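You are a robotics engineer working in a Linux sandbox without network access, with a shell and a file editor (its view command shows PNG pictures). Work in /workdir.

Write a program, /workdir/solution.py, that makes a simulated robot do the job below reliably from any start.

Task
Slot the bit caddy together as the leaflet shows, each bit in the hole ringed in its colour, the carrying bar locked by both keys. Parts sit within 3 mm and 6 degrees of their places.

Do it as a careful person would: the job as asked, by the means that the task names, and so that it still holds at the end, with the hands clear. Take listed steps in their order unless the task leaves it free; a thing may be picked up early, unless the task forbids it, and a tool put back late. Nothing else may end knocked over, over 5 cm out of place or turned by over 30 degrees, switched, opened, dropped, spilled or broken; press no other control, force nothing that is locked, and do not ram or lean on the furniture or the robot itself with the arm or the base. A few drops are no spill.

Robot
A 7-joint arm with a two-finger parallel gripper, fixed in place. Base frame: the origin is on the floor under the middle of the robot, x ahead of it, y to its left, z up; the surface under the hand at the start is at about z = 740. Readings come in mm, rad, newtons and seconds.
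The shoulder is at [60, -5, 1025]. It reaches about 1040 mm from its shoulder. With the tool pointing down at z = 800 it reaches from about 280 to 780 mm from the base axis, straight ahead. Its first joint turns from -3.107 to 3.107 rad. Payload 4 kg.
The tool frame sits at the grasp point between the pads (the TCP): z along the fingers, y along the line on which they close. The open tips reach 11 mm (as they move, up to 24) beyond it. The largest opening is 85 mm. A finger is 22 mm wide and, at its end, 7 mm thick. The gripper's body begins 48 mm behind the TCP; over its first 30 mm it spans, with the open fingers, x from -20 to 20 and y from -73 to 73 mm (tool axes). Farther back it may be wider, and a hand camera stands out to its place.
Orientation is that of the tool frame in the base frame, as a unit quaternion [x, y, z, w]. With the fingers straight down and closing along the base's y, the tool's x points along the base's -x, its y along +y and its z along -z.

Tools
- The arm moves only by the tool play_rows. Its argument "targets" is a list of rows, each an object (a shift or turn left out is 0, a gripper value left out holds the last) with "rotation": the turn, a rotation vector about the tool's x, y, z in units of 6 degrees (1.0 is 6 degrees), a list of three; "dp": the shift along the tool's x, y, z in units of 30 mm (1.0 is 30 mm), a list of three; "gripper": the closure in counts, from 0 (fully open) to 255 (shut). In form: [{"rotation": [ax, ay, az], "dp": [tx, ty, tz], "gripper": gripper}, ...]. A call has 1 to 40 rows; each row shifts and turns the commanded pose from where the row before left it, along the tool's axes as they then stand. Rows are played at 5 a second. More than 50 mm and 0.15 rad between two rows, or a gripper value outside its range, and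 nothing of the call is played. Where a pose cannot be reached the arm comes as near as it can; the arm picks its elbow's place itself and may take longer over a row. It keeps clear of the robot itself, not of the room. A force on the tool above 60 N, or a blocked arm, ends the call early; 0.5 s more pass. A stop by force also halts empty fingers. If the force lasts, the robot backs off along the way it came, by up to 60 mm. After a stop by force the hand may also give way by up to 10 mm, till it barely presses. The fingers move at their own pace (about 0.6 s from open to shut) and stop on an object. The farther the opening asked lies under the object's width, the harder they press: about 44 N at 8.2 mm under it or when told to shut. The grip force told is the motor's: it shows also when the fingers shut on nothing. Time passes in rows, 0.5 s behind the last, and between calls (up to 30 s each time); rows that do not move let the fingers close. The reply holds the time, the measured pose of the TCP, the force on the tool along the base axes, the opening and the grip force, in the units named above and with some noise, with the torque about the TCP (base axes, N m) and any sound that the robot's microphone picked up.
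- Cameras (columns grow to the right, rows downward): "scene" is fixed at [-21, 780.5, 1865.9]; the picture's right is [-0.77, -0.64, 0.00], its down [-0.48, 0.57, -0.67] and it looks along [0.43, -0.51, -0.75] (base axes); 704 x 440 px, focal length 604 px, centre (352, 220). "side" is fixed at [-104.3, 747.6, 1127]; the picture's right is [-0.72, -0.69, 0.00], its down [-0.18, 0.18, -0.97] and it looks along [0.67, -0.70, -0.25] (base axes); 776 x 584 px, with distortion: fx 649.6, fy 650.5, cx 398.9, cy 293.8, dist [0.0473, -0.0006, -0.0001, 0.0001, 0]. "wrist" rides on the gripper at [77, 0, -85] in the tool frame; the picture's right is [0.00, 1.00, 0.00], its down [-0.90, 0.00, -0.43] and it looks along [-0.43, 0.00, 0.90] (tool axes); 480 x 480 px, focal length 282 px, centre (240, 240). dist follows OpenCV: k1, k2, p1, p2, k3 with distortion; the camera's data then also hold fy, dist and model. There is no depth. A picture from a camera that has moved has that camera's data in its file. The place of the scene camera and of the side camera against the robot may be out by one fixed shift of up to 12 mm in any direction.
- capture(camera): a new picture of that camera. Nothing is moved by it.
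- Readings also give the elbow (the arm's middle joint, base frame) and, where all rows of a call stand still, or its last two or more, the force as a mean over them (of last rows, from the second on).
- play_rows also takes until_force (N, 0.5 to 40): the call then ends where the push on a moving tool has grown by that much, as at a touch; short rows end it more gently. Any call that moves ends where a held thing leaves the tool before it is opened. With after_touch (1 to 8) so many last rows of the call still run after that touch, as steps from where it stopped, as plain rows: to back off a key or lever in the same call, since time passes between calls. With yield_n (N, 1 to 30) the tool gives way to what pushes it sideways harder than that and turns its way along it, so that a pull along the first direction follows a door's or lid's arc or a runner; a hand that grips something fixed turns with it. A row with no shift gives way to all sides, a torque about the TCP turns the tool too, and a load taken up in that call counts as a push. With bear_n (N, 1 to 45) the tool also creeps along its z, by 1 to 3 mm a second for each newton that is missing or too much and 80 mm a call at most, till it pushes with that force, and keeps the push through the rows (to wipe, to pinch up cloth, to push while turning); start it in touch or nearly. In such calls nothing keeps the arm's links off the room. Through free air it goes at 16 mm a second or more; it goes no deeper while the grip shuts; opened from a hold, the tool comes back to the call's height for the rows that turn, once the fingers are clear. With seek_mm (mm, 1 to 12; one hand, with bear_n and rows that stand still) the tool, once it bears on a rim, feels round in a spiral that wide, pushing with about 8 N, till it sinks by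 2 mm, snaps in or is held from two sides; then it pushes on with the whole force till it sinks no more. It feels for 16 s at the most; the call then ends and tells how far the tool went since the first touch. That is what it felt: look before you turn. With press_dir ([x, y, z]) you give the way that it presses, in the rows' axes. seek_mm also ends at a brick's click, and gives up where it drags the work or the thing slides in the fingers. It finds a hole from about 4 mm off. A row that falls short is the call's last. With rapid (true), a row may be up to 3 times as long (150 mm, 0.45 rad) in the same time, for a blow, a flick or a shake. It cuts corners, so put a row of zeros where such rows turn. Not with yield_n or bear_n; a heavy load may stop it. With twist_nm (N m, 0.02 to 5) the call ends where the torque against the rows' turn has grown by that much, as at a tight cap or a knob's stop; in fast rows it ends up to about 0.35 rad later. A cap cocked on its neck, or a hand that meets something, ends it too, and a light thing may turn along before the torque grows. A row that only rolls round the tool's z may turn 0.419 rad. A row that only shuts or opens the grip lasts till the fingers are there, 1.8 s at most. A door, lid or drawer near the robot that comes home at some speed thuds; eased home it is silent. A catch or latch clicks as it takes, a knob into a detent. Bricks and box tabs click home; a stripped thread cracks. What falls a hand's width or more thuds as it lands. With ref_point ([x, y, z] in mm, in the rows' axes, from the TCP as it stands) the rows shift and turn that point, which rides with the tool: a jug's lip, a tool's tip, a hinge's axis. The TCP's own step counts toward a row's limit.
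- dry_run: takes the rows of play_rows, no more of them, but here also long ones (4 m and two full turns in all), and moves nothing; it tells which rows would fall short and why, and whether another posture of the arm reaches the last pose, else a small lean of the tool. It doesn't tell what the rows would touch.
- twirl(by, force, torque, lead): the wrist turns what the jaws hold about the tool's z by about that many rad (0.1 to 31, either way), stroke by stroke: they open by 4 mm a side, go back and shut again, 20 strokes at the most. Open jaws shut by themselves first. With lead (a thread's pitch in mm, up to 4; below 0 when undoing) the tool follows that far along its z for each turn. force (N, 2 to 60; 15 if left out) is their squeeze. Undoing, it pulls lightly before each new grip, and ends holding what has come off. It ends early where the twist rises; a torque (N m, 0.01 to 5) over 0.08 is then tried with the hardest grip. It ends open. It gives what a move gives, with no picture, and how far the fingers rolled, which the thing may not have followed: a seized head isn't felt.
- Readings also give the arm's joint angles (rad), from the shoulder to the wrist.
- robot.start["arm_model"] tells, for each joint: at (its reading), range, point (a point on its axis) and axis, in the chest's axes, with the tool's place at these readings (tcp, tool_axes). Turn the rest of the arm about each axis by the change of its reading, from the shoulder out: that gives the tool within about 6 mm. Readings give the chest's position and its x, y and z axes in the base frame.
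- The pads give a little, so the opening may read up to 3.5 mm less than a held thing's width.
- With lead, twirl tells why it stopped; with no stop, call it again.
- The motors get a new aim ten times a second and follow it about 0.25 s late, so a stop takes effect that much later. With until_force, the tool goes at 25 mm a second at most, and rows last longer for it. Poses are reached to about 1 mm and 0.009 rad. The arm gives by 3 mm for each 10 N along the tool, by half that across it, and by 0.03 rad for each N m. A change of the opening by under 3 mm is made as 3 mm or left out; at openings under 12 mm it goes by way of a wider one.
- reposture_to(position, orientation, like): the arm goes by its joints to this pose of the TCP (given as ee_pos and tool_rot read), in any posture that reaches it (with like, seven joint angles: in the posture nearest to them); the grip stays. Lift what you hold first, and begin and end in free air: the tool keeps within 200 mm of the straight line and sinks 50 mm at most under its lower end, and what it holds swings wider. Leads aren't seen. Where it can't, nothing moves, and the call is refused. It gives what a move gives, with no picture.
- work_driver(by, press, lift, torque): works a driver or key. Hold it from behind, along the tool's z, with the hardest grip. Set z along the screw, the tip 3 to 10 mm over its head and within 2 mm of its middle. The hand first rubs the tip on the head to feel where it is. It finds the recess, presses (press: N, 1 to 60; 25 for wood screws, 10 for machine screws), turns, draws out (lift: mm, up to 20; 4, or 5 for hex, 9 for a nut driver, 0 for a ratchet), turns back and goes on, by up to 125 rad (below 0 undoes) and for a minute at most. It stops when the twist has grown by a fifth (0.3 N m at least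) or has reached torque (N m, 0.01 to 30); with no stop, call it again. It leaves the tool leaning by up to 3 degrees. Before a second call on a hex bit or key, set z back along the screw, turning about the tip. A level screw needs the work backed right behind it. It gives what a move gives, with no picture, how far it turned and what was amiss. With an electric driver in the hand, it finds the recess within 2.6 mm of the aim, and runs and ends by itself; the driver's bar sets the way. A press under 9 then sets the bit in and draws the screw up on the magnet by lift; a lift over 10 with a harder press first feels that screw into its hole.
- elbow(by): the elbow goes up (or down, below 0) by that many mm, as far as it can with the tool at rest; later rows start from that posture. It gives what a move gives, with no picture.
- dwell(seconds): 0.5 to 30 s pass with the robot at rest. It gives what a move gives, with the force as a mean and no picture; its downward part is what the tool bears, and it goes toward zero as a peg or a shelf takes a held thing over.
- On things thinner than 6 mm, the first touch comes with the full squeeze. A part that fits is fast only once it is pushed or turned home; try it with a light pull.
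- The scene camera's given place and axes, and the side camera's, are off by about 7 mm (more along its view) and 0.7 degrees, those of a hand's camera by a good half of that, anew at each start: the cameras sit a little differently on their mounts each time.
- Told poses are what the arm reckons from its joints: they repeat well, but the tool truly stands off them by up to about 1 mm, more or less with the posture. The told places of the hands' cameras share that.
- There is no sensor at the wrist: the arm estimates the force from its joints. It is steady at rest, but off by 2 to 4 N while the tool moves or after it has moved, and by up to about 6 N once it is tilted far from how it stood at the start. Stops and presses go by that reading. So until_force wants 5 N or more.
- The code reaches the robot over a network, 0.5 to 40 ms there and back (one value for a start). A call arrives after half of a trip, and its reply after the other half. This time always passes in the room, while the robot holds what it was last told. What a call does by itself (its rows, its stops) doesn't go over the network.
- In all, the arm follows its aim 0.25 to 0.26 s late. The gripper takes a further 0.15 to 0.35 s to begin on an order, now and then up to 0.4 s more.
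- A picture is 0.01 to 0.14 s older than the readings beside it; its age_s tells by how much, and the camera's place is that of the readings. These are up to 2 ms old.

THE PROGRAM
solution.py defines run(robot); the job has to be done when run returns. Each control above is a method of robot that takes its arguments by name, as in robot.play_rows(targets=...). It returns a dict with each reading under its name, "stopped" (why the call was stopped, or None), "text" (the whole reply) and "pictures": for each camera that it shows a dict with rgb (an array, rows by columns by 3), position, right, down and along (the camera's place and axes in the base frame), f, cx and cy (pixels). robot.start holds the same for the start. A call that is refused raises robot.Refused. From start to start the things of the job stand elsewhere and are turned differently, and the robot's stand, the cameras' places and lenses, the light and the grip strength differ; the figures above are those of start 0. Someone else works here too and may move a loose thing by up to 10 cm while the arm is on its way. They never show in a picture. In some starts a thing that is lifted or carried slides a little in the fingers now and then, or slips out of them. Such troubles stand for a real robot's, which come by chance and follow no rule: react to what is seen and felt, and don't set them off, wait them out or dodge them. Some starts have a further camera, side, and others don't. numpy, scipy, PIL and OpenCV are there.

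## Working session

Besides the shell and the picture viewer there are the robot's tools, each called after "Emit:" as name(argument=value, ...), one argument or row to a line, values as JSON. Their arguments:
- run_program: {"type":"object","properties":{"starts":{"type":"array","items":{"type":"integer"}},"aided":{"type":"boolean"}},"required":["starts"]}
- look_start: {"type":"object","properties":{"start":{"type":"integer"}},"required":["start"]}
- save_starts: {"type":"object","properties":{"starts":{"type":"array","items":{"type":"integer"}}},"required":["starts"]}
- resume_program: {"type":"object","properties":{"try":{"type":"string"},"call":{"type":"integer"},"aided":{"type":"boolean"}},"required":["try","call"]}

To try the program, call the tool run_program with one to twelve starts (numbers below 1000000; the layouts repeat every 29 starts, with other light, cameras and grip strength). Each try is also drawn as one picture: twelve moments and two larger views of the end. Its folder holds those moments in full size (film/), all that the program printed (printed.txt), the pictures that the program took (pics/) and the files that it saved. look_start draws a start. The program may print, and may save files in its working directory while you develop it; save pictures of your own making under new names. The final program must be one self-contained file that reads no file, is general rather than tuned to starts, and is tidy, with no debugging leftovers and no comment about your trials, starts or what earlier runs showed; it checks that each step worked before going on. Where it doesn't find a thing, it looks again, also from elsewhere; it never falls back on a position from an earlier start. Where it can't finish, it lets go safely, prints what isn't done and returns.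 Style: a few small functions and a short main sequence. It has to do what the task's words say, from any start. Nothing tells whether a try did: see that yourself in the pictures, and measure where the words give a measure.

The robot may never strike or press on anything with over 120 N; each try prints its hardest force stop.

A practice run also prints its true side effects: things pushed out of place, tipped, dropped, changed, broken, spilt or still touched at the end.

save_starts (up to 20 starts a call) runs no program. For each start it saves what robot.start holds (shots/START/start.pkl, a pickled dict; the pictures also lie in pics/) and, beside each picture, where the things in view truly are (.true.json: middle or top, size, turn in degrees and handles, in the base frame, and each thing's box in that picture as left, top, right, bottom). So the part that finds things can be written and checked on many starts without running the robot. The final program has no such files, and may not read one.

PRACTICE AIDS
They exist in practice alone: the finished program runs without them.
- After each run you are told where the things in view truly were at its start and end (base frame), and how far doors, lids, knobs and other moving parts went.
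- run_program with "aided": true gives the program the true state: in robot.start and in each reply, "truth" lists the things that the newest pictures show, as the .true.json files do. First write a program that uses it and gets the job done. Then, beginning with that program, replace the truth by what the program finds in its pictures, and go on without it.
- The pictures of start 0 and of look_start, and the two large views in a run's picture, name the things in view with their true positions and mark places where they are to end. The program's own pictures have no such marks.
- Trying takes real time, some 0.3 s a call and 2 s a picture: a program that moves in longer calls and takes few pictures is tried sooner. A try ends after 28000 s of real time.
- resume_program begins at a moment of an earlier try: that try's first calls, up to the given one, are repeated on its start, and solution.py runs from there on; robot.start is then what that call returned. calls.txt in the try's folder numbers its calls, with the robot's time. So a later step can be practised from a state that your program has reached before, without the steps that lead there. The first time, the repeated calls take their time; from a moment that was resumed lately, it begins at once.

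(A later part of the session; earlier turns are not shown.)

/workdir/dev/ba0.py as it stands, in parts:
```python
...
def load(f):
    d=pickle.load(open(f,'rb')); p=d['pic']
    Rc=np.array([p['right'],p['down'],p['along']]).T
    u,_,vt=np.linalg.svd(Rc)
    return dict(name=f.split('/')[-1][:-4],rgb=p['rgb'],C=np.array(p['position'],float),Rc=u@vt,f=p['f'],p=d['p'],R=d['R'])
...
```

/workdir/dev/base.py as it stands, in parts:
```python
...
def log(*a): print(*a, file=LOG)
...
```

View /workdir/pics/a.png

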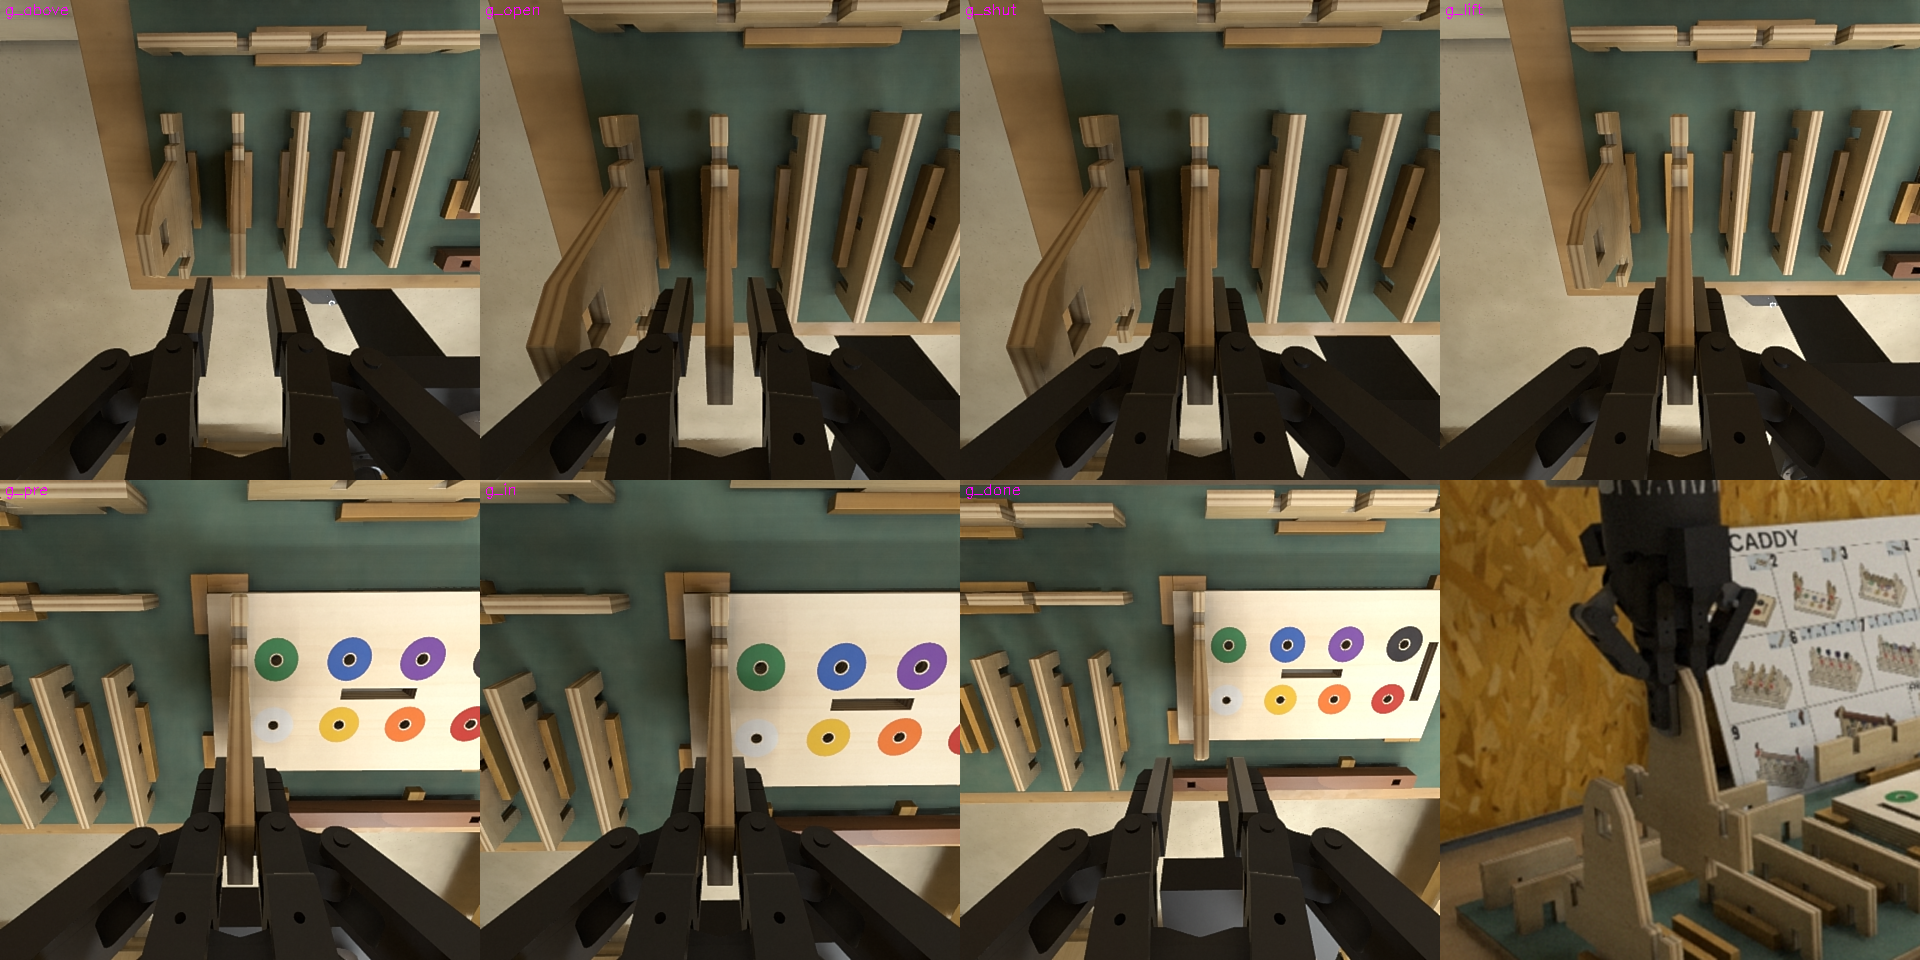

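```bash
cd /workdir
cat > dev/truth.py <<'E'
import json,glob,numpy as np,pickle
def things(s):
    T={}
    for f in glob.glob(f'/workdir/shots/{s%29}/pics/*.true.json'):
        for t in json.load(open(f))['things']: T[(t['name'],tuple(t['centre']))]=t
    return list(T.values())
def kit(s):
    t=[t for t in things(s) if t['name']=='tenoned rail'][0]
    yaw=t['yaw']+90; a=np.radians(yaw)
    return np.array([t['centre'][0]-133*np.cos(a),t['centre'][1]-133*np.sin(a),776]),yaw
def bits(s):
    o,yaw=kit(s); a=np.radians(yaw); R=np.array([[np.cos(a),-np.sin(a),0],[np.sin(a),np.cos(a),0],[0,0,1]])
    return {t['name'].split()[0]:(R.T@(np.array(t['centre'])-o),t['yaw']-yaw,t['tilt']) for t in things(s) if 'bit' in t['name']}
E
cat > dev/findkit.py <<'E'
import sys; sys.path.insert(0,'dev')
import numpy as np,cv2,pickle,time,truth
from scipy.ndimage import map_coordinates
RINGS={'black':(28,-84),'purple':(28,-28),'blue':(28,28),'green':(28,84),'red':(-28,-84),'orange':(-28,-28),'yellow':(-28,28),'white':(-28,84)}
PAINT={'black':(.25,.27,.31),'purple':(.53,.36,.82),'blue':(.27,.44,.86),'green':(.23,.53,.35),'red':(.8,.27,.3),'orange':(.97,.55,.33),'yellow':(.92,.8,.33),'white':(.88,.93,1.02)}
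def project(p,P):
    q=(P-p['position'])@np.array([p['right'],p['down'],p['along']]).T
    n=q[...,:2]/np.maximum(q[...,2:],1)
    if 'dist' in p:
        r2=np.minimum((n**2).sum(-1,keepdims=True),2); n=n*(1+p['dist'][0]*r2+p['dist'][1]*r2**2)
    return n*[p['f'],p.get('fy',p['f'])]+[p['cx']-.5,p['cy']-.5]
def find(p,z=776,s=4.):
    g=np.arange(-900,900,s); X,Y=np.meshgrid(np.arange(-200,1000,s),g)
    uv=project(p,np.dstack([X,Y,0*X+z])).astype(np.float32)
    top=np.log(cv2.GaussianBlur(cv2.remap(p['rgb'],uv[...,0],uv[...,1],cv2.INTER_LINEAR).astype(np.float32),(0,0),.8)+8)
    best=(-9,)
    k=np.arange(-30,31)*s; A,B=np.meshgrid(k,k)
    for yaw in range(0,360,5):
        c,sn=np.cos(np.radians(yaw)),np.sin(np.radians(yaw)); u,v=c*A+sn*B,-sn*A+c*B
        t=np.zeros(A.shape+(3,),np.float32); m=(abs(u)<62)&(abs(v)<104)
        for n,(x,y) in RINGS.items(): t[np.hypot(u-x,v-y)<17]=np.log(PAINT[n])
        t[m]-=t[m].mean(0); t[~m]=0
        t/=np.linalg.norm(t)
        num=cv2.filter2D(top[...,0],-1,t[...,0])+cv2.filter2D(top[...,1],-1,t[...,1])+cv2.filter2D(top[...,2],-1,t[...,2])
        mm=m.astype(np.float32)
        var=cv2.filter2D((top**2).sum(-1),-1,mm)-(cv2.filter2D(top,-1,mm)**2).sum(-1)/mm.sum()
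        sc=num/np.sqrt(np.maximum(var,0)+20); i=np.unravel_index(sc.argmax(),sc.shape)
        if sc[i]>best[0]: best=(sc[i],X[i],Y[i],yaw)
    return best
if __name__=='__main__':
  for s in range(29):
    st=pickle.load(open(f'shots/{s}/start.pkl','rb')); o,yaw=truth.kit(s); out=[]
    t=time.time()
    for c in ('scene','side','wrist'):
        b=find(st['pictures'][c]); out.append(f"{c} {b[0]:.2f} {b[1]-o[0]:.0f} {b[2]-o[1]:.0f} {(b[3]-yaw+180)%360-180:.0f}")
    print(s,o.round(),yaw,' | '.join(out),round(time.time()-t,1))
E
python3 dev/findkit.py
```

```text
0 [550.  35. 776.] 0.0 scene 0.84 14 -7 0 | side 0.83 -2 -11 0 | wrist 0.51 2 -59 0 9.6
1 [550. -65. 776.] 0.0 scene 0.83 10 9 0 | side 0.83 -2 5 0 | wrist 0.79 -2 9 0 9.7
2 [550. -65. 776.] 0.0 scene 0.81 -22 5 0 | side 0.81 18 -27 0 | wrist 0.76 2 -3 0 9.3
3 [435. 343. 776.] 45.0 scene 0.81 13 13 0 | side 0.82 -3 9 0 | wrist 0.36 369 -423 70 9.2
4 [550.  85. 776.] 0.0 scene 0.82 26 19 0 | side 0.81 26 -21 0 | wrist 0.41 -2 -5 0 9.1
5 [550.  35. 776.] 0.0 scene 0.80 2 -3 0 | side 0.55 14 45 0 | wrist 0.80 -2 5 0 9.4
6 [550.  35. 776.] 0.0 scene 0.83 6 -15 0 | side 0.83 10 17 0 | wrist 0.83 6 -3 0 9.2
7 [ 308. -400.  776.] -45.0 scene 0.79 36 -12 0 | side 0.81 0 -20 0 | wrist 0.83 0 -0 0 9.7
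8 [550. -15. 776.] 0.0 scene 0.78 22 15 0 | side 0.82 18 -13 0 | wrist 0.79 2 -1 0 9.6
9 [600. -15. 776.] 0.0 scene 0.83 -4 7 0 | side 0.80 28 -41 0 | wrist 0.84 -4 -1 0 9.6
10 [550.  35. 776.] 0.0 scene 0.84 14 -11 0 | side 0.82 26 -39 0 | wrist 0.65 6 1 0 9.6
11 [550. -15. 776.] 0.0 scene 0.78 14 31 0 | side 0.80 10 23 0 | wrist 0.55 2 3 0 8.1
12 [ 449. -329.  776.] -45.0 scene 0.83 -21 -7 0 | side 0.74 59 17 0 | wrist 0.74 -1 1 0 8.3
13 [600. -65. 776.] 0.0 scene 0.82 0 5 0 | side 0.83 8 -11 0 | wrist 0.67 0 1 0 8.4
14 [550.  35. 776.] 0.0 scene 0.82 -6 9 0 | side 0.85 6 13 0 | wrist 0.39 -18 -311 -180 8.3
15 [600. -15. 776.] 0.0 scene 0.73 4 -17 0 | side 0.72 8 11 0 | wrist 0.72 0 -1 0 7.9
16 [550.  35. 776.] 0.0 scene 0.83 10 13 0 | side 0.83 26 17 0 | wrist 0.40 -2 53 0 6.9
17 [470. 308. 776.] 45.0 scene 0.81 -2 20 0 | side 0.83 14 -4 0 | wrist 0.40 10 0 0 7.0
18 [550.  85. 776.] 0.0 scene 0.81 26 -21 0 | side 0.84 10 -1 0 | wrist 0.84 2 -1 0 6.8
19 [550. -15. 776.] 0.0 scene 0.83 18 3 0 | side 0.81 10 -21 0 | wrist 0.83 -2 -1 0 6.9
20 [500. -65. 776.] 0.0 scene 0.82 20 -19 0 | side 0.82 12 25 0 | wrist 0.38 84 -287 0 6.9
21 [600.  35. 776.] 0.0 scene 0.83 16 17 0 | side 0.80 28 25 0 | wrist 0.36 8 257 -180 6.1
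22 [550.  85. 776.] 0.0 scene 0.82 2 -1 0 | side 0.82 18 -25 0 | wrist 0.82 2 -1 0 5.3
23 [ 550. -115.  776.] 0.0 scene 0.81 22 -9 0 | side 0.82 14 23 0 | wrist 0.46 -2 -1 0 6.6
24 [550. 135. 776.] 0.0 scene 0.82 18 -3 0 | side 0.79 6 9 0 | wrist 0.44 10 53 0 6.9
25 [ 600. -115.  776.] 0.0 scene 0.84 8 -9 0 | side 0.84 16 -25 0 | wrist 0.53 4 7 0 7.2
26 [600. -15. 776.] 0.0 scene 0.81 -20 -1 0 | side 0.82 16 -9 0 | wrist 0.82 8 3 0 8.6
27 [600. -15. 776.] 0.0 scene 0.82 8 -5 0 | side 0.84 0 11 0 | wrist 0.83 0 3 0 8.9
28 [500. -65. 776.] 0.0 scene 0.82 8 9 0 | side 0.80 0 5 0 | wrist 0.81 4 5 0 8.8
```

```bash
cd /workdir
cat > dev/motion.py <<'E'
import numpy as np, cv2, pickle, time
from scipy.spatial.transform import Rotation as Rot
LOG = open('log.txt', 'w', buffering=1)
def log(*a): print(*a, file=LOG)
np.set_printoptions(suppress=True, linewidth=200)
DOWN = np.diag([-1., 1., -1.]); UP = np.array([0, 0, 1.])
CAM = np.array([76.5, 0, -85.3])
def rot(v): return Rot.from_rotvec(v).as_matrix()
def rz(d): return rot([0, 0, np.radians(d)])
def ry(d): return rot([0, np.radians(d), 0])
def rx(d): return rot([np.radians(d), 0, 0])
def counts(w): return int(np.clip(round((85.3 - w) * 3), 0, 255))
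def split(p, R):
    axis = np.cross(-UP, R[:, 2]); lean = axis * np.arccos(np.clip(-R[2, 2], -1, 1)) / max(np.linalg.norm(axis), 1e-9)
    flat = rot(-lean) @ R; az = np.degrees(np.arctan2(p[1], p[0] - 60))
    return lean, az + (np.degrees(np.arctan2(-flat[1, 0], -flat[0, 0])) - az) % 360
class Arm:
    def __init__(s, robot):
        s.robot = robot; s.o = np.zeros(3); s.K = np.eye(3); s.take(robot.start); s.sync()
        lean, yaw = split(s.bp, s.bR); az = np.degrees(np.arctan2(s.bp[1], s.bp[0] - 60))
        want = az + 180 + np.degrees(s.r['joint angles'][6])
        s.yaw = yaw + 360 * round((want - yaw) / 360)
    def sync(s): s.cp, s.cR = s.bp.copy(), s.bR.copy()
    def take(s, r):
        s.r = r; s.bp = np.array(r['ee_pos'], float); s.bR = Rot.from_quat(r['tool_rot']).as_matrix(); return r
    @property
    def p(s): return s.K.T @ (s.bp - s.o)
    @property
    def R(s): return s.K.T @ s.bR
    def rows(s, p, R, step=48.):
        p, R = s.o + s.K @ p, s.K @ R
        l0, y0 = split(s.cp, s.cR); y0 += 360 * round((s.yaw - y0) / 360); l1, y1 = split(p, R)
        n = int(max(1, np.ceil(np.linalg.norm(p - s.cp) / step), np.ceil(np.hypot(np.linalg.norm(l1 - l0), np.radians(y1 - y0)) / .135)))
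        out = []; d = (p - s.cp) / n
        for t in np.arange(1, n + 1) / n:
            Rn = rot(l0 + t * (l1 - l0)) @ rz(y0 + t * (y1 - y0)) @ DOWN
            out.append({'dp': (s.cR.T @ d / 30).tolist(), 'rotation': (Rot.from_matrix(s.cR.T @ Rn).as_rotvec() / np.radians(6)).tolist()}); s.cR = Rn
        s.cp = p; s.yaw = y1
        return out
    def show(s, tag=''):
        log(f"{s.r['time']:.1f}", tag, s.p.round(1), 'err', np.round(s.K.T @ (s.bp - s.cp), 1), np.round(np.degrees(Rot.from_matrix(s.bR @ s.cR.T).as_rotvec()), 1), 'F', s.r['wrist_force'], 'w', s.r['width'], 'q', np.round(s.r['joint angles'], 1), (s.r['stopped'] or '')[:90])
    def go(s, *way, step=48., grip=None, tag='go', **kw):
        rows = [r for p, R in way for r in s.rows(np.array(p, float), R, step)]
        if grip is not None: rows[0]['gripper'] = counts(grip)
        while rows:
            s.take(s.robot.play_rows(targets=rows[:40], **kw)); rows = rows[40:]
        s.show(tag)
        if np.linalg.norm(s.bp - s.cp) > 4 or s.r['stopped']: s.sync()
        return s.r
    def snap(s, name, cam='wrist'):
        r = s.robot.capture(camera=cam); pic = r['pictures'][cam]
        pickle.dump({'pic': pic, 'p': s.bp, 'R': s.bR, 'w': s.r['width'], 'truth': r.get('truth')}, open(f'{name}.pkl', 'wb'))
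        return pic
E
cat dev/motion.py > solution.py; sed -n '/^RINGS/,/return best/p' dev/findkit.py >> solution.py; cat >> solution.py <<'E'
def eye(c, yaw, lean):
    R = rz(yaw) @ ry(lean) @ DOWN
    return np.array(c, float) - R @ CAM, R
def run(robot):
    a = Arm(robot); t = time.time()
    sc, x, y, yaw = find(robot.start['pictures']['scene'])
    a.o = np.array([x, y, 776.]); a.K = rz(yaw); log(sc, x, y, yaw, a.yaw, time.time() - t)
    pickle.dump((a.o, a.K), open('kit.pkl', 'wb'))
    side = 1 if a.yaw - yaw > 180 else -1
    a.go(eye((0, 70 * side, 290), 180 + 90 * side, 0)); a.snap('c0')
    a.go(eye((20, 0, 290), 180, 22)); a.snap('c1')
    a.go(eye((0, -70 * side, 290), 180 - 90 * side, 0)); a.snap('c2')
    a.go(eye((0, 0, 290), 180, 25)); a.go(eye((0, 280, 330), 180, 25)); a.snap('parts')
    a.go(eye((30, -330, 400), 180, 25)); a.snap('over')
    for i, (u, v) in enumerate(((-50, -230), (110, -230), (110, -430), (-50, -430))):
        a.go(eye((u, v, 250), 180, 25)); a.snap(f'b{i}')
    log('real', time.time() - t)
E
```

```text
(no output)
```

Emit:
run_program(
  starts=[1,2,3,7,10,12,13,15,17,19,21,23],
)

```text
start 1: the program ran to its end; ended at 27 s after 19 calls; force stops 0; side effects: none; picture: runs/008_start1/film.png
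truly, at the start (base frame, mm): gable end middle [495.0, 360.0, 826.0], turned 0.0 degrees; long side rail middle [620.0, 245.0, 772.0], turned -90.0 degrees; gable end middle [495.0, 305.0, 826.0], turned 0.0 degrees; long side rail middle [680.0, 245.0, 772.0], turned -90.0 degrees; tenoned rail middle [683.0, -65.0, 782.0], turned -90.0 degrees; cross divider middle [495.0, 250.0, 772.0], turned 0.0 degrees; cross divider middle [495.0, 197.0, 772.0], turned 0.0 degrees; cross divider middle [495.0, 144.0, 772.0], turned 0.0 degrees; white boring bit middle [615.0, -344.0, 795.0], turned -90.0 degrees; yellow boring bit middle [545.0, -406.0, 795.0], turned -90.0 degrees; orange boring bit middle [615.0, -468.0, 795.0], turned -90.0 degrees; red boring bit middle [545.0, -282.0, 795.0], turned -90.0 degrees; green boring bit middle [477.0, -507.0, 758.0], turned 170.0 degrees; blue boring bit middle [666.0, -278.0, 761.0], turned -2.0 degrees; purple boring bit middle [494.0, -316.0, 762.0], turned -168.0 degrees; black boring bit middle [666.0, -368.0, 764.0], turned -42.0 degrees
truly, at the end (base frame, mm): gable end middle [495.0, 360.0, 826.0], turned 0.0 degrees; long side rail middle [620.0, 245.0, 772.0], turned -90.0 degrees; gable end middle [495.0, 305.0, 826.0], turned 0.0 degrees; long side rail middle [680.0, 245.0, 772.0], turned -90.0 degrees; tenoned rail middle [683.0, -65.0, 782.0], turned -90.0 degrees; cross divider middle [495.0, 250.0, 772.0], turned 0.0 degrees; cross divider middle [495.0, 197.0, 772.0], turned 0.0 degrees; cross divider middle [495.0, 144.0, 772.0], turned 0.0 degrees; white boring bit middle [615.0, -344.0, 795.0], turned -90.0 degrees; yellow boring bit middle [545.0, -406.0, 795.0], turned -90.0 degrees; orange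 boring bit middle [615.0, -468.0, 795.0], turned -90.0 degrees; red boring bit middle [545.0, -282.0, 795.0], turned -90.0 degrees; green boring bit middle [477.0, -507.0, 758.0], turned 170.0 degrees; blue boring bit middle [666.0, -278.0, 761.0], turned -2.0 degrees; purple boring bit middle [494.0, -316.0, 762.0], turned -168.0 degrees; black boring bit middle [666.0, -368.0, 764.0], turned -42.0 degrees

start 2: the program ran to its end; ended at 29 s after 19 calls; force stops 0; side effects: none; picture: runs/008_start2/film.png
truly, at the start (base frame, mm): gable end middle [495.0, 360.0, 826.0], turned 0.0 degrees; long side rail middle [620.0, 245.0, 772.0], turned -90.0 degrees; gable end middle [495.0, 305.0, 826.0], turned 0.0 degrees; long side rail middle [680.0, 245.0, 772.0], turned -90.0 degrees; tenoned rail middle [683.0, -65.0, 782.0], turned -90.0 degrees; cross divider middle [495.0, 250.0, 772.0], turned 0.0 degrees; cross divider middle [495.0, 197.0, 772.0], turned 0.0 degrees; cross divider middle [495.0, 144.0, 772.0], turned 0.0 degrees; white boring bit middle [615.0, -344.0, 795.0], turned -90.0 degrees; yellow boring bit middle [545.0, -406.0, 795.0], turned -90.0 degrees; orange boring bit middle [615.0, -468.0, 795.0], turned -90.0 degrees; red boring bit middle [545.0, -282.0, 795.0], turned -90.0 degrees; green boring bit middle [501.0, -486.0, 760.0], turned 47.0 degrees; blue boring bit middle [615.0, -282.0, 795.0], turned -90.0 degrees; purple boring bit middle [502.0, -328.0, 762.0], turned -1.0 degrees; black boring bit middle [640.0, -416.0, 795.0], turned -5.0 degrees
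truly, at the end (base frame, mm): gable end middle [495.0, 360.0, 826.0], turned 0.0 degrees; long side rail middle [620.0, 245.0, 772.0], turned -90.0 degrees; gable end middle [495.0, 305.0, 826.0], turned 0.0 degrees; long side rail middle [680.0, 245.0, 772.0], turned -90.0 degrees; tenoned rail middle [683.0, -65.0, 782.0], turned -90.0 degrees; cross divider middle [495.0, 250.0, 772.0], turned 0.0 degrees; cross divider middle [495.0, 197.0, 772.0], turned 0.0 degrees; cross divider middle [495.0, 144.0, 772.0], turned 0.0 degrees; white boring bit middle [615.0, -344.0, 795.0], turned -90.0 degrees; yellow boring bit middle [545.0, -406.0, 795.0], turned -90.0 degrees; orange boring bit middle [615.0, -468.0, 795.0], turned -90.0 degrees; red boring bit middle [545.0, -282.0, 795.0], turned -90.0 degrees; green boring bit middle [501.0, -486.0, 760.0], turned 47.0 degrees; blue boring bit middle [615.0, -282.0, 795.0], turned -90.0 degrees; purple boring bit middle [502.0, -328.0, 762.0], turned -1.0 degrees; black boring bit middle [640.0, -416.0, 795.0], turned -5.0 degrees

start 3: the program ran to its end; ended at 24 s after 19 calls; force stops 0; side effects: none; picture: runs/008_start3/film.png
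truly, at the start (base frame, mm): gable end middle [95.0, 605.0, 826.0], turned 45.0 degrees; long side rail middle [265.0, 612.0, 772.0], turned -45.0 degrees; gable end middle [134.0, 566.0, 826.0], turned 45.0 degrees; long side rail middle [308.0, 654.0, 772.0], turned -45.0 degrees; tenoned rail middle [529.0, 437.0, 782.0], turned -45.0 degrees; cross divider middle [173.0, 527.0, 772.0], turned 45.0 degrees; cross divider middle [211.0, 489.0, 772.0], turned 45.0 degrees; cross divider middle [248.0, 452.0, 772.0], turned 45.0 degrees; white boring bit middle [678.0, 192.0, 795.0], turned -45.0 degrees; yellow boring bit middle [672.0, 98.0, 795.0], turned -45.0 degrees; orange boring bit middle [766.0, 104.0, 795.0], turned -45.0 degrees; red boring bit middle [585.0, 186.0, 795.0], turned -45.0 degrees; green boring bit middle [665.0, 55.0, 760.0], turned -137.0 degrees; blue boring bit middle [692.0, 277.0, 760.0], turned -88.0 degrees; purple boring bit middle [570.0, 131.0, 762.0], turned 41.0 degrees; black boring bit middle [776.0, 214.0, 757.0], turned -2.0 degrees
truly, at the end (base frame, mm): gable end middle [95.0, 605.0, 826.0], turned 45.0 degrees; long side rail middle [265.0, 612.0, 772.0], turned -45.0 degrees; gable end middle [134.0, 566.0, 826.0], turned 45.0 degrees; long side rail middle [308.0, 654.0, 772.0], turned -45.0 degrees; tenoned rail middle [529.0, 437.0, 782.0], turned -45.0 degrees; cross divider middle [173.0, 527.0, 772.0], turned 45.0 degrees; cross divider middle [211.0, 489.0, 772.0], turned 45.0 degrees; cross divider middle [248.0, 452.0, 772.0], turned 45.0 degrees; white boring bit middle [678.0, 192.0, 795.0], turned -45.0 degrees; yellow boring bit middle [672.0, 98.0, 795.0], turned -45.0 degrees; orange boring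 bit middle [766.0, 104.0, 795.0], turned -45.0 degrees; red boring bit middle [585.0, 186.0, 795.0], turned -45.0 degrees; green boring bit middle [665.0, 55.0, 760.0], turned -137.0 degrees; blue boring bit middle [692.0, 277.0, 760.0], turned -88.0 degrees; purple boring bit middle [570.0, 131.0, 762.0], turned 41.0 degrees; black boring bit middle [776.0, 214.0, 757.0], turned -2.0 degrees

start 7: the program ran to its end; ended at 27 s after 19 calls; force stops 0; side effects: none; picture: runs/008_start7/film.png
truly, at the start (base frame, mm): gable end middle [569.0, -60.0, 826.0], turned -45.0 degrees; long side rail middle [576.0, -230.0, 772.0], turned -135.0 degrees; gable end middle [530.0, -99.0, 826.0], turned -45.0 degrees; long side rail middle [619.0, -272.0, 772.0], turned -135.0 degrees; tenoned rail middle [402.0, -494.0, 782.0], turned -135.0 degrees; cross divider middle [491.0, -138.0, 772.0], turned -45.0 degrees; cross divider middle [454.0, -175.0, 772.0], turned -45.0 degrees; cross divider middle [416.0, -213.0, 772.0], turned -45.0 degrees; white boring bit middle [156.0, -643.0, 795.0], turned -135.0 degrees; yellow boring bit middle [63.0, -637.0, 795.0], turned -135.0 degrees; orange boring bit middle [68.0, -730.0, 795.0], turned -135.0 degrees; red boring bit middle [150.0, -549.0, 795.0], turned -135.0 degrees; green boring bit middle [-2.0, -709.0, 760.0], turned -133.0 degrees; blue boring bit middle [200.0, -599.0, 795.0], turned -135.0 degrees; purple boring bit middle [67.0, -563.0, 762.0], turned -40.0 degrees; black boring bit middle [180.0, -730.0, 757.0], turned 5.0 degrees
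truly, at the end (base frame, mm): gable end middle [569.0, -60.0, 826.0], turned -45.0 degrees; long side rail middle [576.0, -230.0, 772.0], turned -135.0 degrees; gable end middle [530.0, -99.0, 826.0], turned -45.0 degrees; long side rail middle [619.0, -272.0, 772.0], turned -135.0 degrees; tenoned rail middle [402.0, -494.0, 782.0], turned -135.0 degrees; cross divider middle [491.0, -138.0, 772.0], turned -45.0 degrees; cross divider middle [454.0, -175.0, 772.0], turned -45.0 degrees; cross divider middle [416.0, -213.0, 772.0], turned -45.0 degrees; white boring bit middle [156.0, -643.0, 795.0], turned -135.0 degrees; yellow boring bit middle [63.0, -637.0, 795.0], turned -135.0 degrees; orange boring bit middle [68.0, -730.0, 795.0], turned -135.0 degrees; red boring bit middle [150.0, -549.0, 795.0], turned -135.0 degrees; green boring bit middle [-2.0, -709.0, 760.0], turned -133.0 degrees; blue boring bit middle [200.0, -599.0, 795.0], turned -135.0 degrees; purple boring bit middle [67.0, -563.0, 762.0], turned -40.0 degrees; black boring bit middle [180.0, -730.0, 757.0], turned 5.0 degrees

start 10: the program ran to its end; ended at 26 s after 19 calls; force stops 0; side effects: none; picture: runs/008_start10/film.png
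truly, at the start (base frame, mm): gable end middle [495.0, 460.0, 826.0], turned 0.0 degrees; long side rail middle [620.0, 345.0, 772.0], turned -90.0 degrees; gable end middle [495.0, 405.0, 826.0], turned 0.0 degrees; long side rail middle [680.0, 345.0, 772.0], turned -90.0 degrees; tenoned rail middle [683.0, 35.0, 782.0], turned -90.0 degrees; cross divider middle [495.0, 350.0, 772.0], turned 0.0 degrees; cross divider middle [495.0, 297.0, 772.0], turned 0.0 degrees; cross divider middle [495.0, 244.0, 772.0], turned 0.0 degrees; white boring bit middle [615.0, -244.0, 795.0], turned -90.0 degrees; yellow boring bit middle [545.0, -306.0, 795.0], turned -90.0 degrees; orange boring bit middle [615.0, -368.0, 795.0], turned -90.0 degrees; red boring bit middle [545.0, -182.0, 795.0], turned -90.0 degrees; green boring bit middle [474.0, -409.0, 760.0], turned -82.0 degrees; blue boring bit middle [710.0, -213.0, 783.0], turned -27.0 degrees; purple boring bit middle [545.0, -244.0, 795.0], turned -90.0 degrees; black boring bit middle [615.0, -306.0, 795.0], turned -90.0 degrees
truly, at the end (base frame, mm): gable end middle [495.0, 460.0, 826.0], turned 0.0 degrees; long side rail middle [620.0, 345.0, 772.0], turned -90.0 degrees; gable end middle [495.0, 405.0, 826.0], turned 0.0 degrees; long side rail middle [680.0, 345.0, 772.0], turned -90.0 degrees; tenoned rail middle [683.0, 35.0, 782.0], turned -90.0 degrees; cross divider middle [495.0, 350.0, 772.0], turned 0.0 degrees; cross divider middle [495.0, 297.0, 772.0], turned 0.0 degrees; cross divider middle [495.0, 244.0, 772.0], turned 0.0 degrees; white boring bit middle [615.0, -244.0, 795.0], turned -90.0 degrees; yellow boring bit middle [545.0, -306.0, 795.0], turned -90.0 degrees; orange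 boring bit middle [615.0, -368.0, 795.0], turned -90.0 degrees; red boring bit middle [545.0, -182.0, 795.0], turned -90.0 degrees; green boring bit middle [474.0, -409.0, 760.0], turned -82.0 degrees; blue boring bit middle [710.0, -213.0, 783.0], turned -27.0 degrees; purple boring bit middle [545.0, -244.0, 795.0], turned -90.0 degrees; black boring bit middle [615.0, -306.0, 795.0], turned -90.0 degrees

start 12: the program ran to its end; ended at 30 s after 19 calls; force stops 0; side effects: none; picture: runs/008_start12/film.png
truly, at the start (base frame, mm): gable end middle [711.0, 10.0, 826.0], turned -45.0 degrees; long side rail middle [718.0, -159.0, 772.0], turned -135.0 degrees; gable end middle [672.0, -28.0, 826.0], turned -45.0 degrees; long side rail middle [760.0, -202.0, 772.0], turned -135.0 degrees; tenoned rail middle [543.0, -423.0, 782.0], turned -135.0 degrees; cross divider middle [633.0, -67.0, 772.0], turned -45.0 degrees; cross divider middle [595.0, -105.0, 772.0], turned -45.0 degrees; cross divider middle [558.0, -142.0, 772.0], turned -45.0 degrees; white boring bit middle [298.0, -572.0, 795.0], turned -135.0 degrees; yellow boring bit middle [204.0, -566.0, 795.0], turned -135.0 degrees; orange boring bit middle [210.0, -660.0, 795.0], turned -135.0 degrees; red boring bit middle [292.0, -479.0, 795.0], turned -135.0 degrees; green boring bit middle [148.0, -667.0, 760.0], turned -146.0 degrees; blue boring bit middle [406.0, -547.0, 761.0], turned 145.0 degrees; purple boring bit middle [248.0, -523.0, 795.0], turned -135.0 degrees; black boring bit middle [294.0, -805.0, 752.0], turned -139.0 degrees
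truly, at the end (base frame, mm): gable end middle [711.0, 10.0, 826.0], turned -45.0 degrees; long side rail middle [718.0, -159.0, 772.0], turned -135.0 degrees; gable end middle [672.0, -28.0, 826.0], turned -45.0 degrees; long side rail middle [760.0, -202.0, 772.0], turned -135.0 degrees; tenoned rail middle [543.0, -423.0, 782.0], turned -135.0 degrees; cross divider middle [633.0, -67.0, 772.0], turned -45.0 degrees; cross divider middle [595.0, -105.0, 772.0], turned -45.0 degrees; cross divider middle [558.0, -142.0, 772.0], turned -45.0 degrees; white boring bit middle [298.0, -572.0, 795.0], turned -135.0 degrees; yellow boring bit middle [204.0, -566.0, 795.0], turned -135.0 degrees; orange boring bit middle [210.0, -660.0, 795.0], turned -135.0 degrees; red boring bit middle [292.0, -479.0, 795.0], turned -135.0 degrees; green boring bit middle [148.0, -667.0, 760.0], turned -146.0 degrees; blue boring bit middle [406.0, -547.0, 761.0], turned 145.0 degrees; purple boring bit middle [248.0, -523.0, 795.0], turned -135.0 degrees; black boring bit middle [294.0, -805.0, 752.0], turned -139.0 degrees

start 13: the program ran to its end; ended at 26 s after 19 calls; force stops 0; side effects: none; picture: runs/008_start13/film.png
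truly, at the start (base frame, mm): gable end middle [545.0, 360.0, 826.0], turned 0.0 degrees; long side rail middle [670.0, 245.0, 772.0], turned -90.0 degrees; gable end middle [545.0, 305.0, 826.0], turned 0.0 degrees; long side rail middle [730.0, 245.0, 772.0], turned -90.0 degrees; tenoned rail middle [733.0, -65.0, 782.0], turned -90.0 degrees; cross divider middle [545.0, 250.0, 772.0], turned 0.0 degrees; cross divider middle [545.0, 197.0, 772.0], turned 0.0 degrees; cross divider middle [545.0, 144.0, 772.0], turned 0.0 degrees; white boring bit middle [665.0, -344.0, 795.0], turned -90.0 degrees; yellow boring bit middle [595.0, -406.0, 795.0], turned -90.0 degrees; orange boring bit middle [665.0, -468.0, 795.0], turned -90.0 degrees; red boring bit middle [595.0, -282.0, 795.0], turned -90.0 degrees; green boring bit middle [561.0, -438.0, 773.0], turned -127.0 degrees; blue boring bit middle [699.0, -257.0, 761.0], turned 156.0 degrees; purple boring bit middle [595.0, -344.0, 795.0], turned -90.0 degrees; black boring bit middle [754.0, -430.0, 757.0], turned 31.0 degrees
truly, at the end (base frame, mm): gable end middle [545.0, 360.0, 826.0], turned 0.0 degrees; long side rail middle [670.0, 245.0, 772.0], turned -90.0 degrees; gable end middle [545.0, 305.0, 826.0], turned 0.0 degrees; long side rail middle [730.0, 245.0, 772.0], turned -90.0 degrees; tenoned rail middle [733.0, -65.0, 782.0], turned -90.0 degrees; cross divider middle [545.0, 250.0, 772.0], turned 0.0 degrees; cross divider middle [545.0, 197.0, 772.0], turned 0.0 degrees; cross divider middle [545.0, 144.0, 772.0], turned 0.0 degrees; white boring bit middle [665.0, -344.0, 795.0], turned -90.0 degrees; yellow boring bit middle [595.0, -406.0, 795.0], turned -90.0 degrees; orange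 boring bit middle [665.0, -468.0, 795.0], turned -90.0 degrees; red boring bit middle [595.0, -282.0, 795.0], turned -90.0 degrees; green boring bit middle [561.0, -438.0, 773.0], turned -127.0 degrees; blue boring bit middle [699.0, -257.0, 761.0], turned 156.0 degrees; purple boring bit middle [595.0, -344.0, 795.0], turned -90.0 degrees; black boring bit middle [754.0, -430.0, 757.0], turned 31.0 degrees

start 15: the program ran to its end; ended at 27 s after 19 calls; force stops 0; side effects: none; picture: runs/008_start15/film.png
truly, at the start (base frame, mm): gable end middle [545.0, 410.0, 826.0], turned 0.0 degrees; long side rail middle [670.0, 295.0, 772.0], turned -90.0 degrees; gable end middle [545.0, 355.0, 826.0], turned 0.0 degrees; long side rail middle [730.0, 295.0, 772.0], turned -90.0 degrees; tenoned rail middle [733.0, -15.0, 782.0], turned -90.0 degrees; cross divider middle [545.0, 300.0, 772.0], turned 0.0 degrees; cross divider middle [545.0, 247.0, 772.0], turned 0.0 degrees; cross divider middle [545.0, 194.0, 772.0], turned 0.0 degrees; white boring bit middle [665.0, -294.0, 795.0], turned -90.0 degrees; yellow boring bit middle [595.0, -356.0, 795.0], turned -90.0 degrees; orange boring bit middle [665.0, -418.0, 795.0], turned -90.0 degrees; red boring bit middle [595.0, -233.0, 795.0], turned -89.0 degrees; green boring bit middle [512.0, -418.0, 760.0], turned 38.0 degrees; blue boring bit middle [720.0, -217.0, 761.0], turned 40.0 degrees; purple boring bit middle [573.0, -270.0, 779.0], turned 55.0 degrees; black boring bit middle [665.0, -356.0, 795.0], turned -90.0 degrees
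truly, at the end (base frame, mm): gable end middle [545.0, 410.0, 826.0], turned 0.0 degrees; long side rail middle [670.0, 295.0, 772.0], turned -90.0 degrees; gable end middle [545.0, 355.0, 826.0], turned 0.0 degrees; long side rail middle [730.0, 295.0, 772.0], turned -90.0 degrees; tenoned rail middle [733.0, -15.0, 782.0], turned -90.0 degrees; cross divider middle [545.0, 300.0, 772.0], turned 0.0 degrees; cross divider middle [545.0, 247.0, 772.0], turned 0.0 degrees; cross divider middle [545.0, 194.0, 772.0], turned 0.0 degrees; white boring bit middle [665.0, -294.0, 795.0], turned -90.0 degrees; yellow boring bit middle [595.0, -356.0, 795.0], turned -90.0 degrees; orange boring bit middle [665.0, -418.0, 795.0], turned -90.0 degrees; red boring bit middle [595.0, -233.0, 795.0], turned -89.0 degrees; green boring bit middle [512.0, -418.0, 760.0], turned 38.0 degrees; blue boring bit middle [720.0, -217.0, 761.0], turned 40.0 degrees; purple boring bit middle [573.0, -270.0, 779.0], turned 55.0 degrees; black boring bit middle [665.0, -356.0, 795.0], turned -90.0 degrees

start 17: the program ran to its end; ended at 29 s after 19 calls; force stops 0; side effects: none; picture: runs/008_start17/film.png
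truly, at the start (base frame, mm): gable end middle [131.0, 569.0, 826.0], turned 45.0 degrees; long side rail middle [301.0, 576.0, 772.0], turned -45.0 degrees; gable end middle [170.0, 530.0, 826.0], turned 45.0 degrees; long side rail middle [343.0, 619.0, 772.0], turned -45.0 degrees; tenoned rail middle [564.0, 402.0, 782.0], turned -45.0 degrees; cross divider middle [209.0, 491.0, 772.0], turned 45.0 degrees; cross divider middle [246.0, 454.0, 772.0], turned 45.0 degrees; cross divider middle [284.0, 416.0, 772.0], turned 45.0 degrees; white boring bit middle [713.0, 156.0, 795.0], turned -45.0 degrees; yellow boring bit middle [708.0, 63.0, 795.0], turned -45.0 degrees; orange boring bit middle [801.0, 69.0, 795.0], turned -45.0 degrees; red boring bit middle [620.0, 151.0, 795.0], turned -45.0 degrees; green boring bit middle [765.0, -29.0, 758.0], turned -122.0 degrees; blue boring bit middle [733.0, 229.0, 761.0], turned 62.0 degrees; purple boring bit middle [656.0, 68.0, 762.0], turned -130.0 degrees; black boring bit middle [824.0, 174.0, 757.0], turned 12.0 degrees
truly, at the end (base frame, mm): gable end middle [131.0, 569.0, 826.0], turned 45.0 degrees; long side rail middle [301.0, 576.0, 772.0], turned -45.0 degrees; gable end middle [170.0, 530.0, 826.0], turned 45.0 degrees; long side rail middle [343.0, 619.0, 772.0], turned -45.0 degrees; tenoned rail middle [564.0, 402.0, 782.0], turned -45.0 degrees; cross divider middle [209.0, 491.0, 772.0], turned 45.0 degrees; cross divider middle [246.0, 454.0, 772.0], turned 45.0 degrees; cross divider middle [284.0, 416.0, 772.0], turned 45.0 degrees; white boring bit middle [713.0, 156.0, 795.0], turned -45.0 degrees; yellow boring bit middle [708.0, 63.0, 795.0], turned -45.0 degrees; orange boring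 bit middle [801.0, 69.0, 795.0], turned -45.0 degrees; red boring bit middle [620.0, 151.0, 795.0], turned -45.0 degrees; green boring bit middle [765.0, -29.0, 758.0], turned -122.0 degrees; blue boring bit middle [733.0, 229.0, 761.0], turned 62.0 degrees; purple boring bit middle [656.0, 68.0, 762.0], turned -130.0 degrees; black boring bit middle [824.0, 174.0, 757.0], turned 12.0 degrees

start 19: the program ran to its end; ended at 26 s after 19 calls; force stops 0; side effects: none; picture: runs/008_start19/film.png
truly, at the start (base frame, mm): gable end middle [495.0, 410.0, 826.0], turned 0.0 degrees; long side rail middle [620.0, 295.0, 772.0], turned -90.0 degrees; gable end middle [495.0, 355.0, 826.0], turned 0.0 degrees; long side rail middle [680.0, 295.0, 772.0], turned -90.0 degrees; tenoned rail middle [683.0, -15.0, 782.0], turned -90.0 degrees; cross divider middle [495.0, 300.0, 772.0], turned 0.0 degrees; cross divider middle [495.0, 247.0, 772.0], turned 0.0 degrees; cross divider middle [495.0, 194.0, 772.0], turned 0.0 degrees; white boring bit middle [615.0, -294.0, 795.0], turned -90.0 degrees; yellow boring bit middle [545.0, -356.0, 795.0], turned -90.0 degrees; orange boring bit middle [617.0, -416.0, 796.0], turned -93.0 degrees; red boring bit middle [545.0, -232.0, 795.0], turned -90.0 degrees; green boring bit middle [591.0, -463.0, 768.0], turned -117.0 degrees; blue boring bit middle [676.0, -213.0, 761.0], turned 13.0 degrees; purple boring bit middle [513.0, -312.0, 762.0], turned -173.0 degrees; black boring bit middle [669.0, -327.0, 764.0], turned 35.0 degrees
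truly, at the end (base frame, mm): gable end middle [495.0, 410.0, 826.0], turned 0.0 degrees; long side rail middle [620.0, 295.0, 772.0], turned -90.0 degrees; gable end middle [495.0, 355.0, 826.0], turned 0.0 degrees; long side rail middle [680.0, 295.0, 772.0], turned -90.0 degrees; tenoned rail middle [683.0, -15.0, 782.0], turned -90.0 degrees; cross divider middle [495.0, 300.0, 772.0], turned 0.0 degrees; cross divider middle [495.0, 247.0, 772.0], turned 0.0 degrees; cross divider middle [495.0, 194.0, 772.0], turned 0.0 degrees; white boring bit middle [615.0, -294.0, 795.0], turned -90.0 degrees; yellow boring bit middle [545.0, -356.0, 795.0], turned -90.0 degrees; orange boring bit middle [617.0, -416.0, 796.0], turned -93.0 degrees; red boring bit middle [545.0, -232.0, 795.0], turned -90.0 degrees; green boring bit middle [591.0, -463.0, 768.0], turned -117.0 degrees; blue boring bit middle [676.0, -213.0, 761.0], turned 13.0 degrees; purple boring bit middle [513.0, -312.0, 762.0], turned -173.0 degrees; black boring bit middle [669.0, -327.0, 764.0], turned 35.0 degrees

start 21: the program ran to its end; ended at 28 s after 19 calls; force stops 0; side effects: none; picture: runs/008_start21/film.png
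truly, at the start (base frame, mm): gable end middle [545.0, 460.0, 826.0], turned 0.0 degrees; long side rail middle [670.0, 345.0, 772.0], turned -90.0 degrees; gable end middle [545.0, 405.0, 826.0], turned 0.0 degrees; long side rail middle [730.0, 345.0, 772.0], turned -90.0 degrees; tenoned rail middle [733.0, 35.0, 782.0], turned -90.0 degrees; cross divider middle [545.0, 350.0, 772.0], turned 0.0 degrees; cross divider middle [545.0, 297.0, 772.0], turned 0.0 degrees; cross divider middle [545.0, 244.0, 772.0], turned 0.0 degrees; white boring bit middle [665.0, -244.0, 795.0], turned -90.0 degrees; yellow boring bit middle [595.0, -306.0, 795.0], turned -90.0 degrees; orange boring bit middle [665.0, -368.0, 795.0], turned -90.0 degrees; red boring bit middle [595.0, -182.0, 795.0], turned -90.0 degrees; green boring bit middle [567.0, -414.0, 758.0], turned -149.0 degrees; blue boring bit middle [678.0, -93.0, 779.0], turned 20.0 degrees; purple boring bit middle [569.0, -231.0, 778.0], turned 143.0 degrees; black boring bit middle [665.0, -306.0, 795.0], turned -90.0 degrees
truly, at the end (base frame, mm): gable end middle [545.0, 460.0, 826.0], turned 0.0 degrees; long side rail middle [670.0, 345.0, 772.0], turned -90.0 degrees; gable end middle [545.0, 405.0, 826.0], turned 0.0 degrees; long side rail middle [730.0, 345.0, 772.0], turned -90.0 degrees; tenoned rail middle [733.0, 35.0, 782.0], turned -90.0 degrees; cross divider middle [545.0, 350.0, 772.0], turned 0.0 degrees; cross divider middle [545.0, 297.0, 772.0], turned 0.0 degrees; cross divider middle [545.0, 244.0, 772.0], turned 0.0 degrees; white boring bit middle [665.0, -244.0, 795.0], turned -90.0 degrees; yellow boring bit middle [595.0, -306.0, 795.0], turned -90.0 degrees; orange boring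 bit middle [665.0, -368.0, 795.0], turned -90.0 degrees; red boring bit middle [595.0, -182.0, 795.0], turned -90.0 degrees; green boring bit middle [567.0, -414.0, 758.0], turned -149.0 degrees; blue boring bit middle [678.0, -93.0, 779.0], turned 20.0 degrees; purple boring bit middle [569.0, -231.0, 778.0], turned 143.0 degrees; black boring bit middle [665.0, -306.0, 795.0], turned -90.0 degrees

start 23: the program ran to its end; ended at 28 s after 19 calls; force stops 0; side effects: none; picture: runs/008_start23/film.png
truly, at the start (base frame, mm): gable end middle [495.0, 310.0, 826.0], turned 0.0 degrees; long side rail middle [620.0, 195.0, 772.0], turned -90.0 degrees; gable end middle [495.0, 255.0, 826.0], turned 0.0 degrees; long side rail middle [680.0, 195.0, 772.0], turned -90.0 degrees; tenoned rail middle [683.0, -115.0, 782.0], turned -90.0 degrees; cross divider middle [495.0, 200.0, 772.0], turned 0.0 degrees; cross divider middle [495.0, 147.0, 772.0], turned 0.0 degrees; cross divider middle [495.0, 94.0, 772.0], turned 0.0 degrees; white boring bit middle [615.0, -394.0, 795.0], turned -90.0 degrees; yellow boring bit middle [545.0, -456.0, 795.0], turned -90.0 degrees; orange boring bit middle [615.0, -518.0, 795.0], turned -90.0 degrees; red boring bit middle [545.0, -332.0, 795.0], turned -90.0 degrees; green boring bit middle [461.0, -485.0, 760.0], turned 124.0 degrees; blue boring bit middle [647.0, -302.0, 765.0], turned 16.0 degrees; purple boring bit middle [514.0, -393.0, 775.0], turned 116.0 degrees; black boring bit middle [615.0, -456.0, 795.0], turned -90.0 degrees
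truly, at the end (base frame, mm): gable end middle [495.0, 310.0, 826.0], turned 0.0 degrees; long side rail middle [620.0, 195.0, 772.0], turned -90.0 degrees; gable end middle [495.0, 255.0, 826.0], turned 0.0 degrees; long side rail middle [680.0, 195.0, 772.0], turned -90.0 degrees; tenoned rail middle [683.0, -115.0, 782.0], turned -90.0 degrees; cross divider middle [495.0, 200.0, 772.0], turned 0.0 degrees; cross divider middle [495.0, 147.0, 772.0], turned 0.0 degrees; cross divider middle [495.0, 94.0, 772.0], turned 0.0 degrees; white boring bit middle [615.0, -394.0, 795.0], turned -90.0 degrees; yellow boring bit middle [545.0, -456.0, 795.0], turned -90.0 degrees; orange boring bit middle [615.0, -518.0, 795.0], turned -90.0 degrees; red boring bit middle [545.0, -332.0, 795.0], turned -90.0 degrees; green boring bit middle [461.0, -485.0, 760.0], turned 124.0 degrees; blue boring bit middle [647.0, -302.0, 765.0], turned 16.0 degrees; purple boring bit middle [514.0, -393.0, 775.0], turned 116.0 degrees; black boring bit middle [615.0, -456.0, 795.0], turned -90.0 degrees
```

```bash
cd /workdir; ls -d --full-time runs/0*; tail -qn1 runs/0*/log.txt | tail -12; cat runs/*_start12/log.txt
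```

```text
drwxr-xr-x 3 agent agent 4096 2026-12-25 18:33:28.844371575 +0000 runs/002_start1
drwxr-xr-x 4 agent agent 4096 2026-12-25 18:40:22.800389035 +0000 runs/004_start0
drwxr-xr-x 4 agent agent 4096 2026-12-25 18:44:17.504398935 +0000 runs/005_start0
drwxr-xr-x 4 agent agent 4096 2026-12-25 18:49:23.448411839 +0000 runs/006_start0
drwxr-xr-x 4 agent agent 4096 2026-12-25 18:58:57.600436056 +0000 runs/007_start0
drwxr-xr-x 4 agent agent 4096 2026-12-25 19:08:17.204459659 +0000 runs/008_start1
drwxr-xr-x 4 agent agent 4096 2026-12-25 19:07:46.944458382 +0000 runs/008_start10
drwxr-xr-x 4 agent agent 4096 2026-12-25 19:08:15.452459585 +0000 runs/008_start12
drwxr-xr-x 4 agent agent 4096 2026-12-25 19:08:50.876461079 +0000 runs/008_start13
drwxr-xr-x 4 agent agent 4096 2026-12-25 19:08:54.228461220 +0000 runs/008_start15
drwxr-xr-x 4 agent agent 4096 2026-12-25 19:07:46.996458385 +0000 runs/008_start17
drwxr-xr-x 4 agent agent 4096 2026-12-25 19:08:54.440461229 +0000 runs/008_start19
drwxr-xr-x 4 agent agent 4096 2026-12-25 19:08:54.988461252 +0000 runs/008_start2
drwxr-xr-x 4 agent agent 4096 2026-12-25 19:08:16.816459642 +0000 runs/008_start21
drwxr-xr-x 4 agent agent 4096 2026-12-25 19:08:14.216459533 +0000 runs/008_start23
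drwxr-xr-x 4 agent agent 4096 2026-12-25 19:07:44.120458263 +0000 runs/008_start3
drwxr-xr-x 4 agent agent 4096 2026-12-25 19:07:46.808458377 +0000 runs/008_start7
real 33.92665386199951
real 36.69047570228577
real 36.059804916381836
real 39.183398723602295
real 39.215088844299316
real 39.13487100601196
real 41.627142667770386
real 43.890559673309326
real 35.240334272384644
real 34.47213864326477
real 34.04213905334473
real 37.64011573791504
0.8344019 428.0 -336.0 315 0.0 3.029391288757324
5.1 go [ -0.    5.9 205.1] err [-0.  -0.6  0.4] [ 0.2 -0.2  0.2] F [-1.4, -0.5, -0.9] w 85.2 q [-0.9  0.5 -0.2  1.4  0.1  1.2 -1.7] 
8.1 go [-19.4   0.2 182. ] err [-0.5  0.2 -0.3] [-0.2 -0.   0.2] F [-1.0, -1.0, 0.8] w 85.2 q [-1.2  0.3 -0.5  1.9  0.4  0.6 -0.4] 
11.9 go [ -0.5  -5.9 204.4] err [-0.5  0.6 -0.3] [ 0.  -0.1 -0.1] F [-0.5, -0.3, -0.7] w 85.2 q [-1.3  0.7 -1.   1.4  0.6  1.4  1.1] 
15.1 go [-33.6  -0.4 180.8] err [-0.3 -0.4  0.4] [ 0.  -0.3 -0.1] F [0.0, 0.4, -0.9] w 85.2 q [-1.2  0.3 -0.5  2.   0.4  0.5 -0.4] 
17.6 go [-33.6 279.5 220.3] err [-0.3 -0.5 -0.1] [ 0.  -0.1  0.1] F [-0.3, 1.0, -1.5] w 85.2 q [-0.4  0.4 -0.5  1.6  0.7  0.9 -1.2] 
21.5 go [  -2.7 -328.2  290.4] err [0.6 1.8 0. ] [ 0.  -0.1  0.1] F [-0.2, -0.7, -0.5] w 85.2 q [-1.8  0.5 -0.5  1.4 -0.   1.   0.6] 
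23.9 go [ -82.2 -229.2  140.6] err [1.1 0.8 0.2] [ 0.  -0.1  0.1] F [0.0, -0.8, -0.9] w 85.2 q [-1.9  0.4 -0.6  2.  -0.1  0.4  0.6] 
26.0 go [  76.8 -229.8  140.3] err [ 0.1  0.2 -0.1] [-0.1 -0.2  0.1] F [0.0, 0.5, 0.1] w 85.2 q [-1.4  0.6 -0.3  1.6  0.   0.6  0.4] 
27.8 go [  77.1 -430.6  140.8] err [ 0.4 -0.6  0.4] [ 0.1 -0.2  0.1] F [0.3, 0.4, -0.5] w 85.2 q [-1.7  0.9 -0.4  1.1  0.   0.9  0.7] 
29.9 go [ -81.6 -429.8  140.7] err [1.7 0.2 0.3] [ 0.  -0.1  0.1] F [-0.4, 0.7, -1.5] w 85.2 q [-2.1  0.7 -0.5  1.6 -0.   0.7  0.9] 
real 36.059804916381836
```

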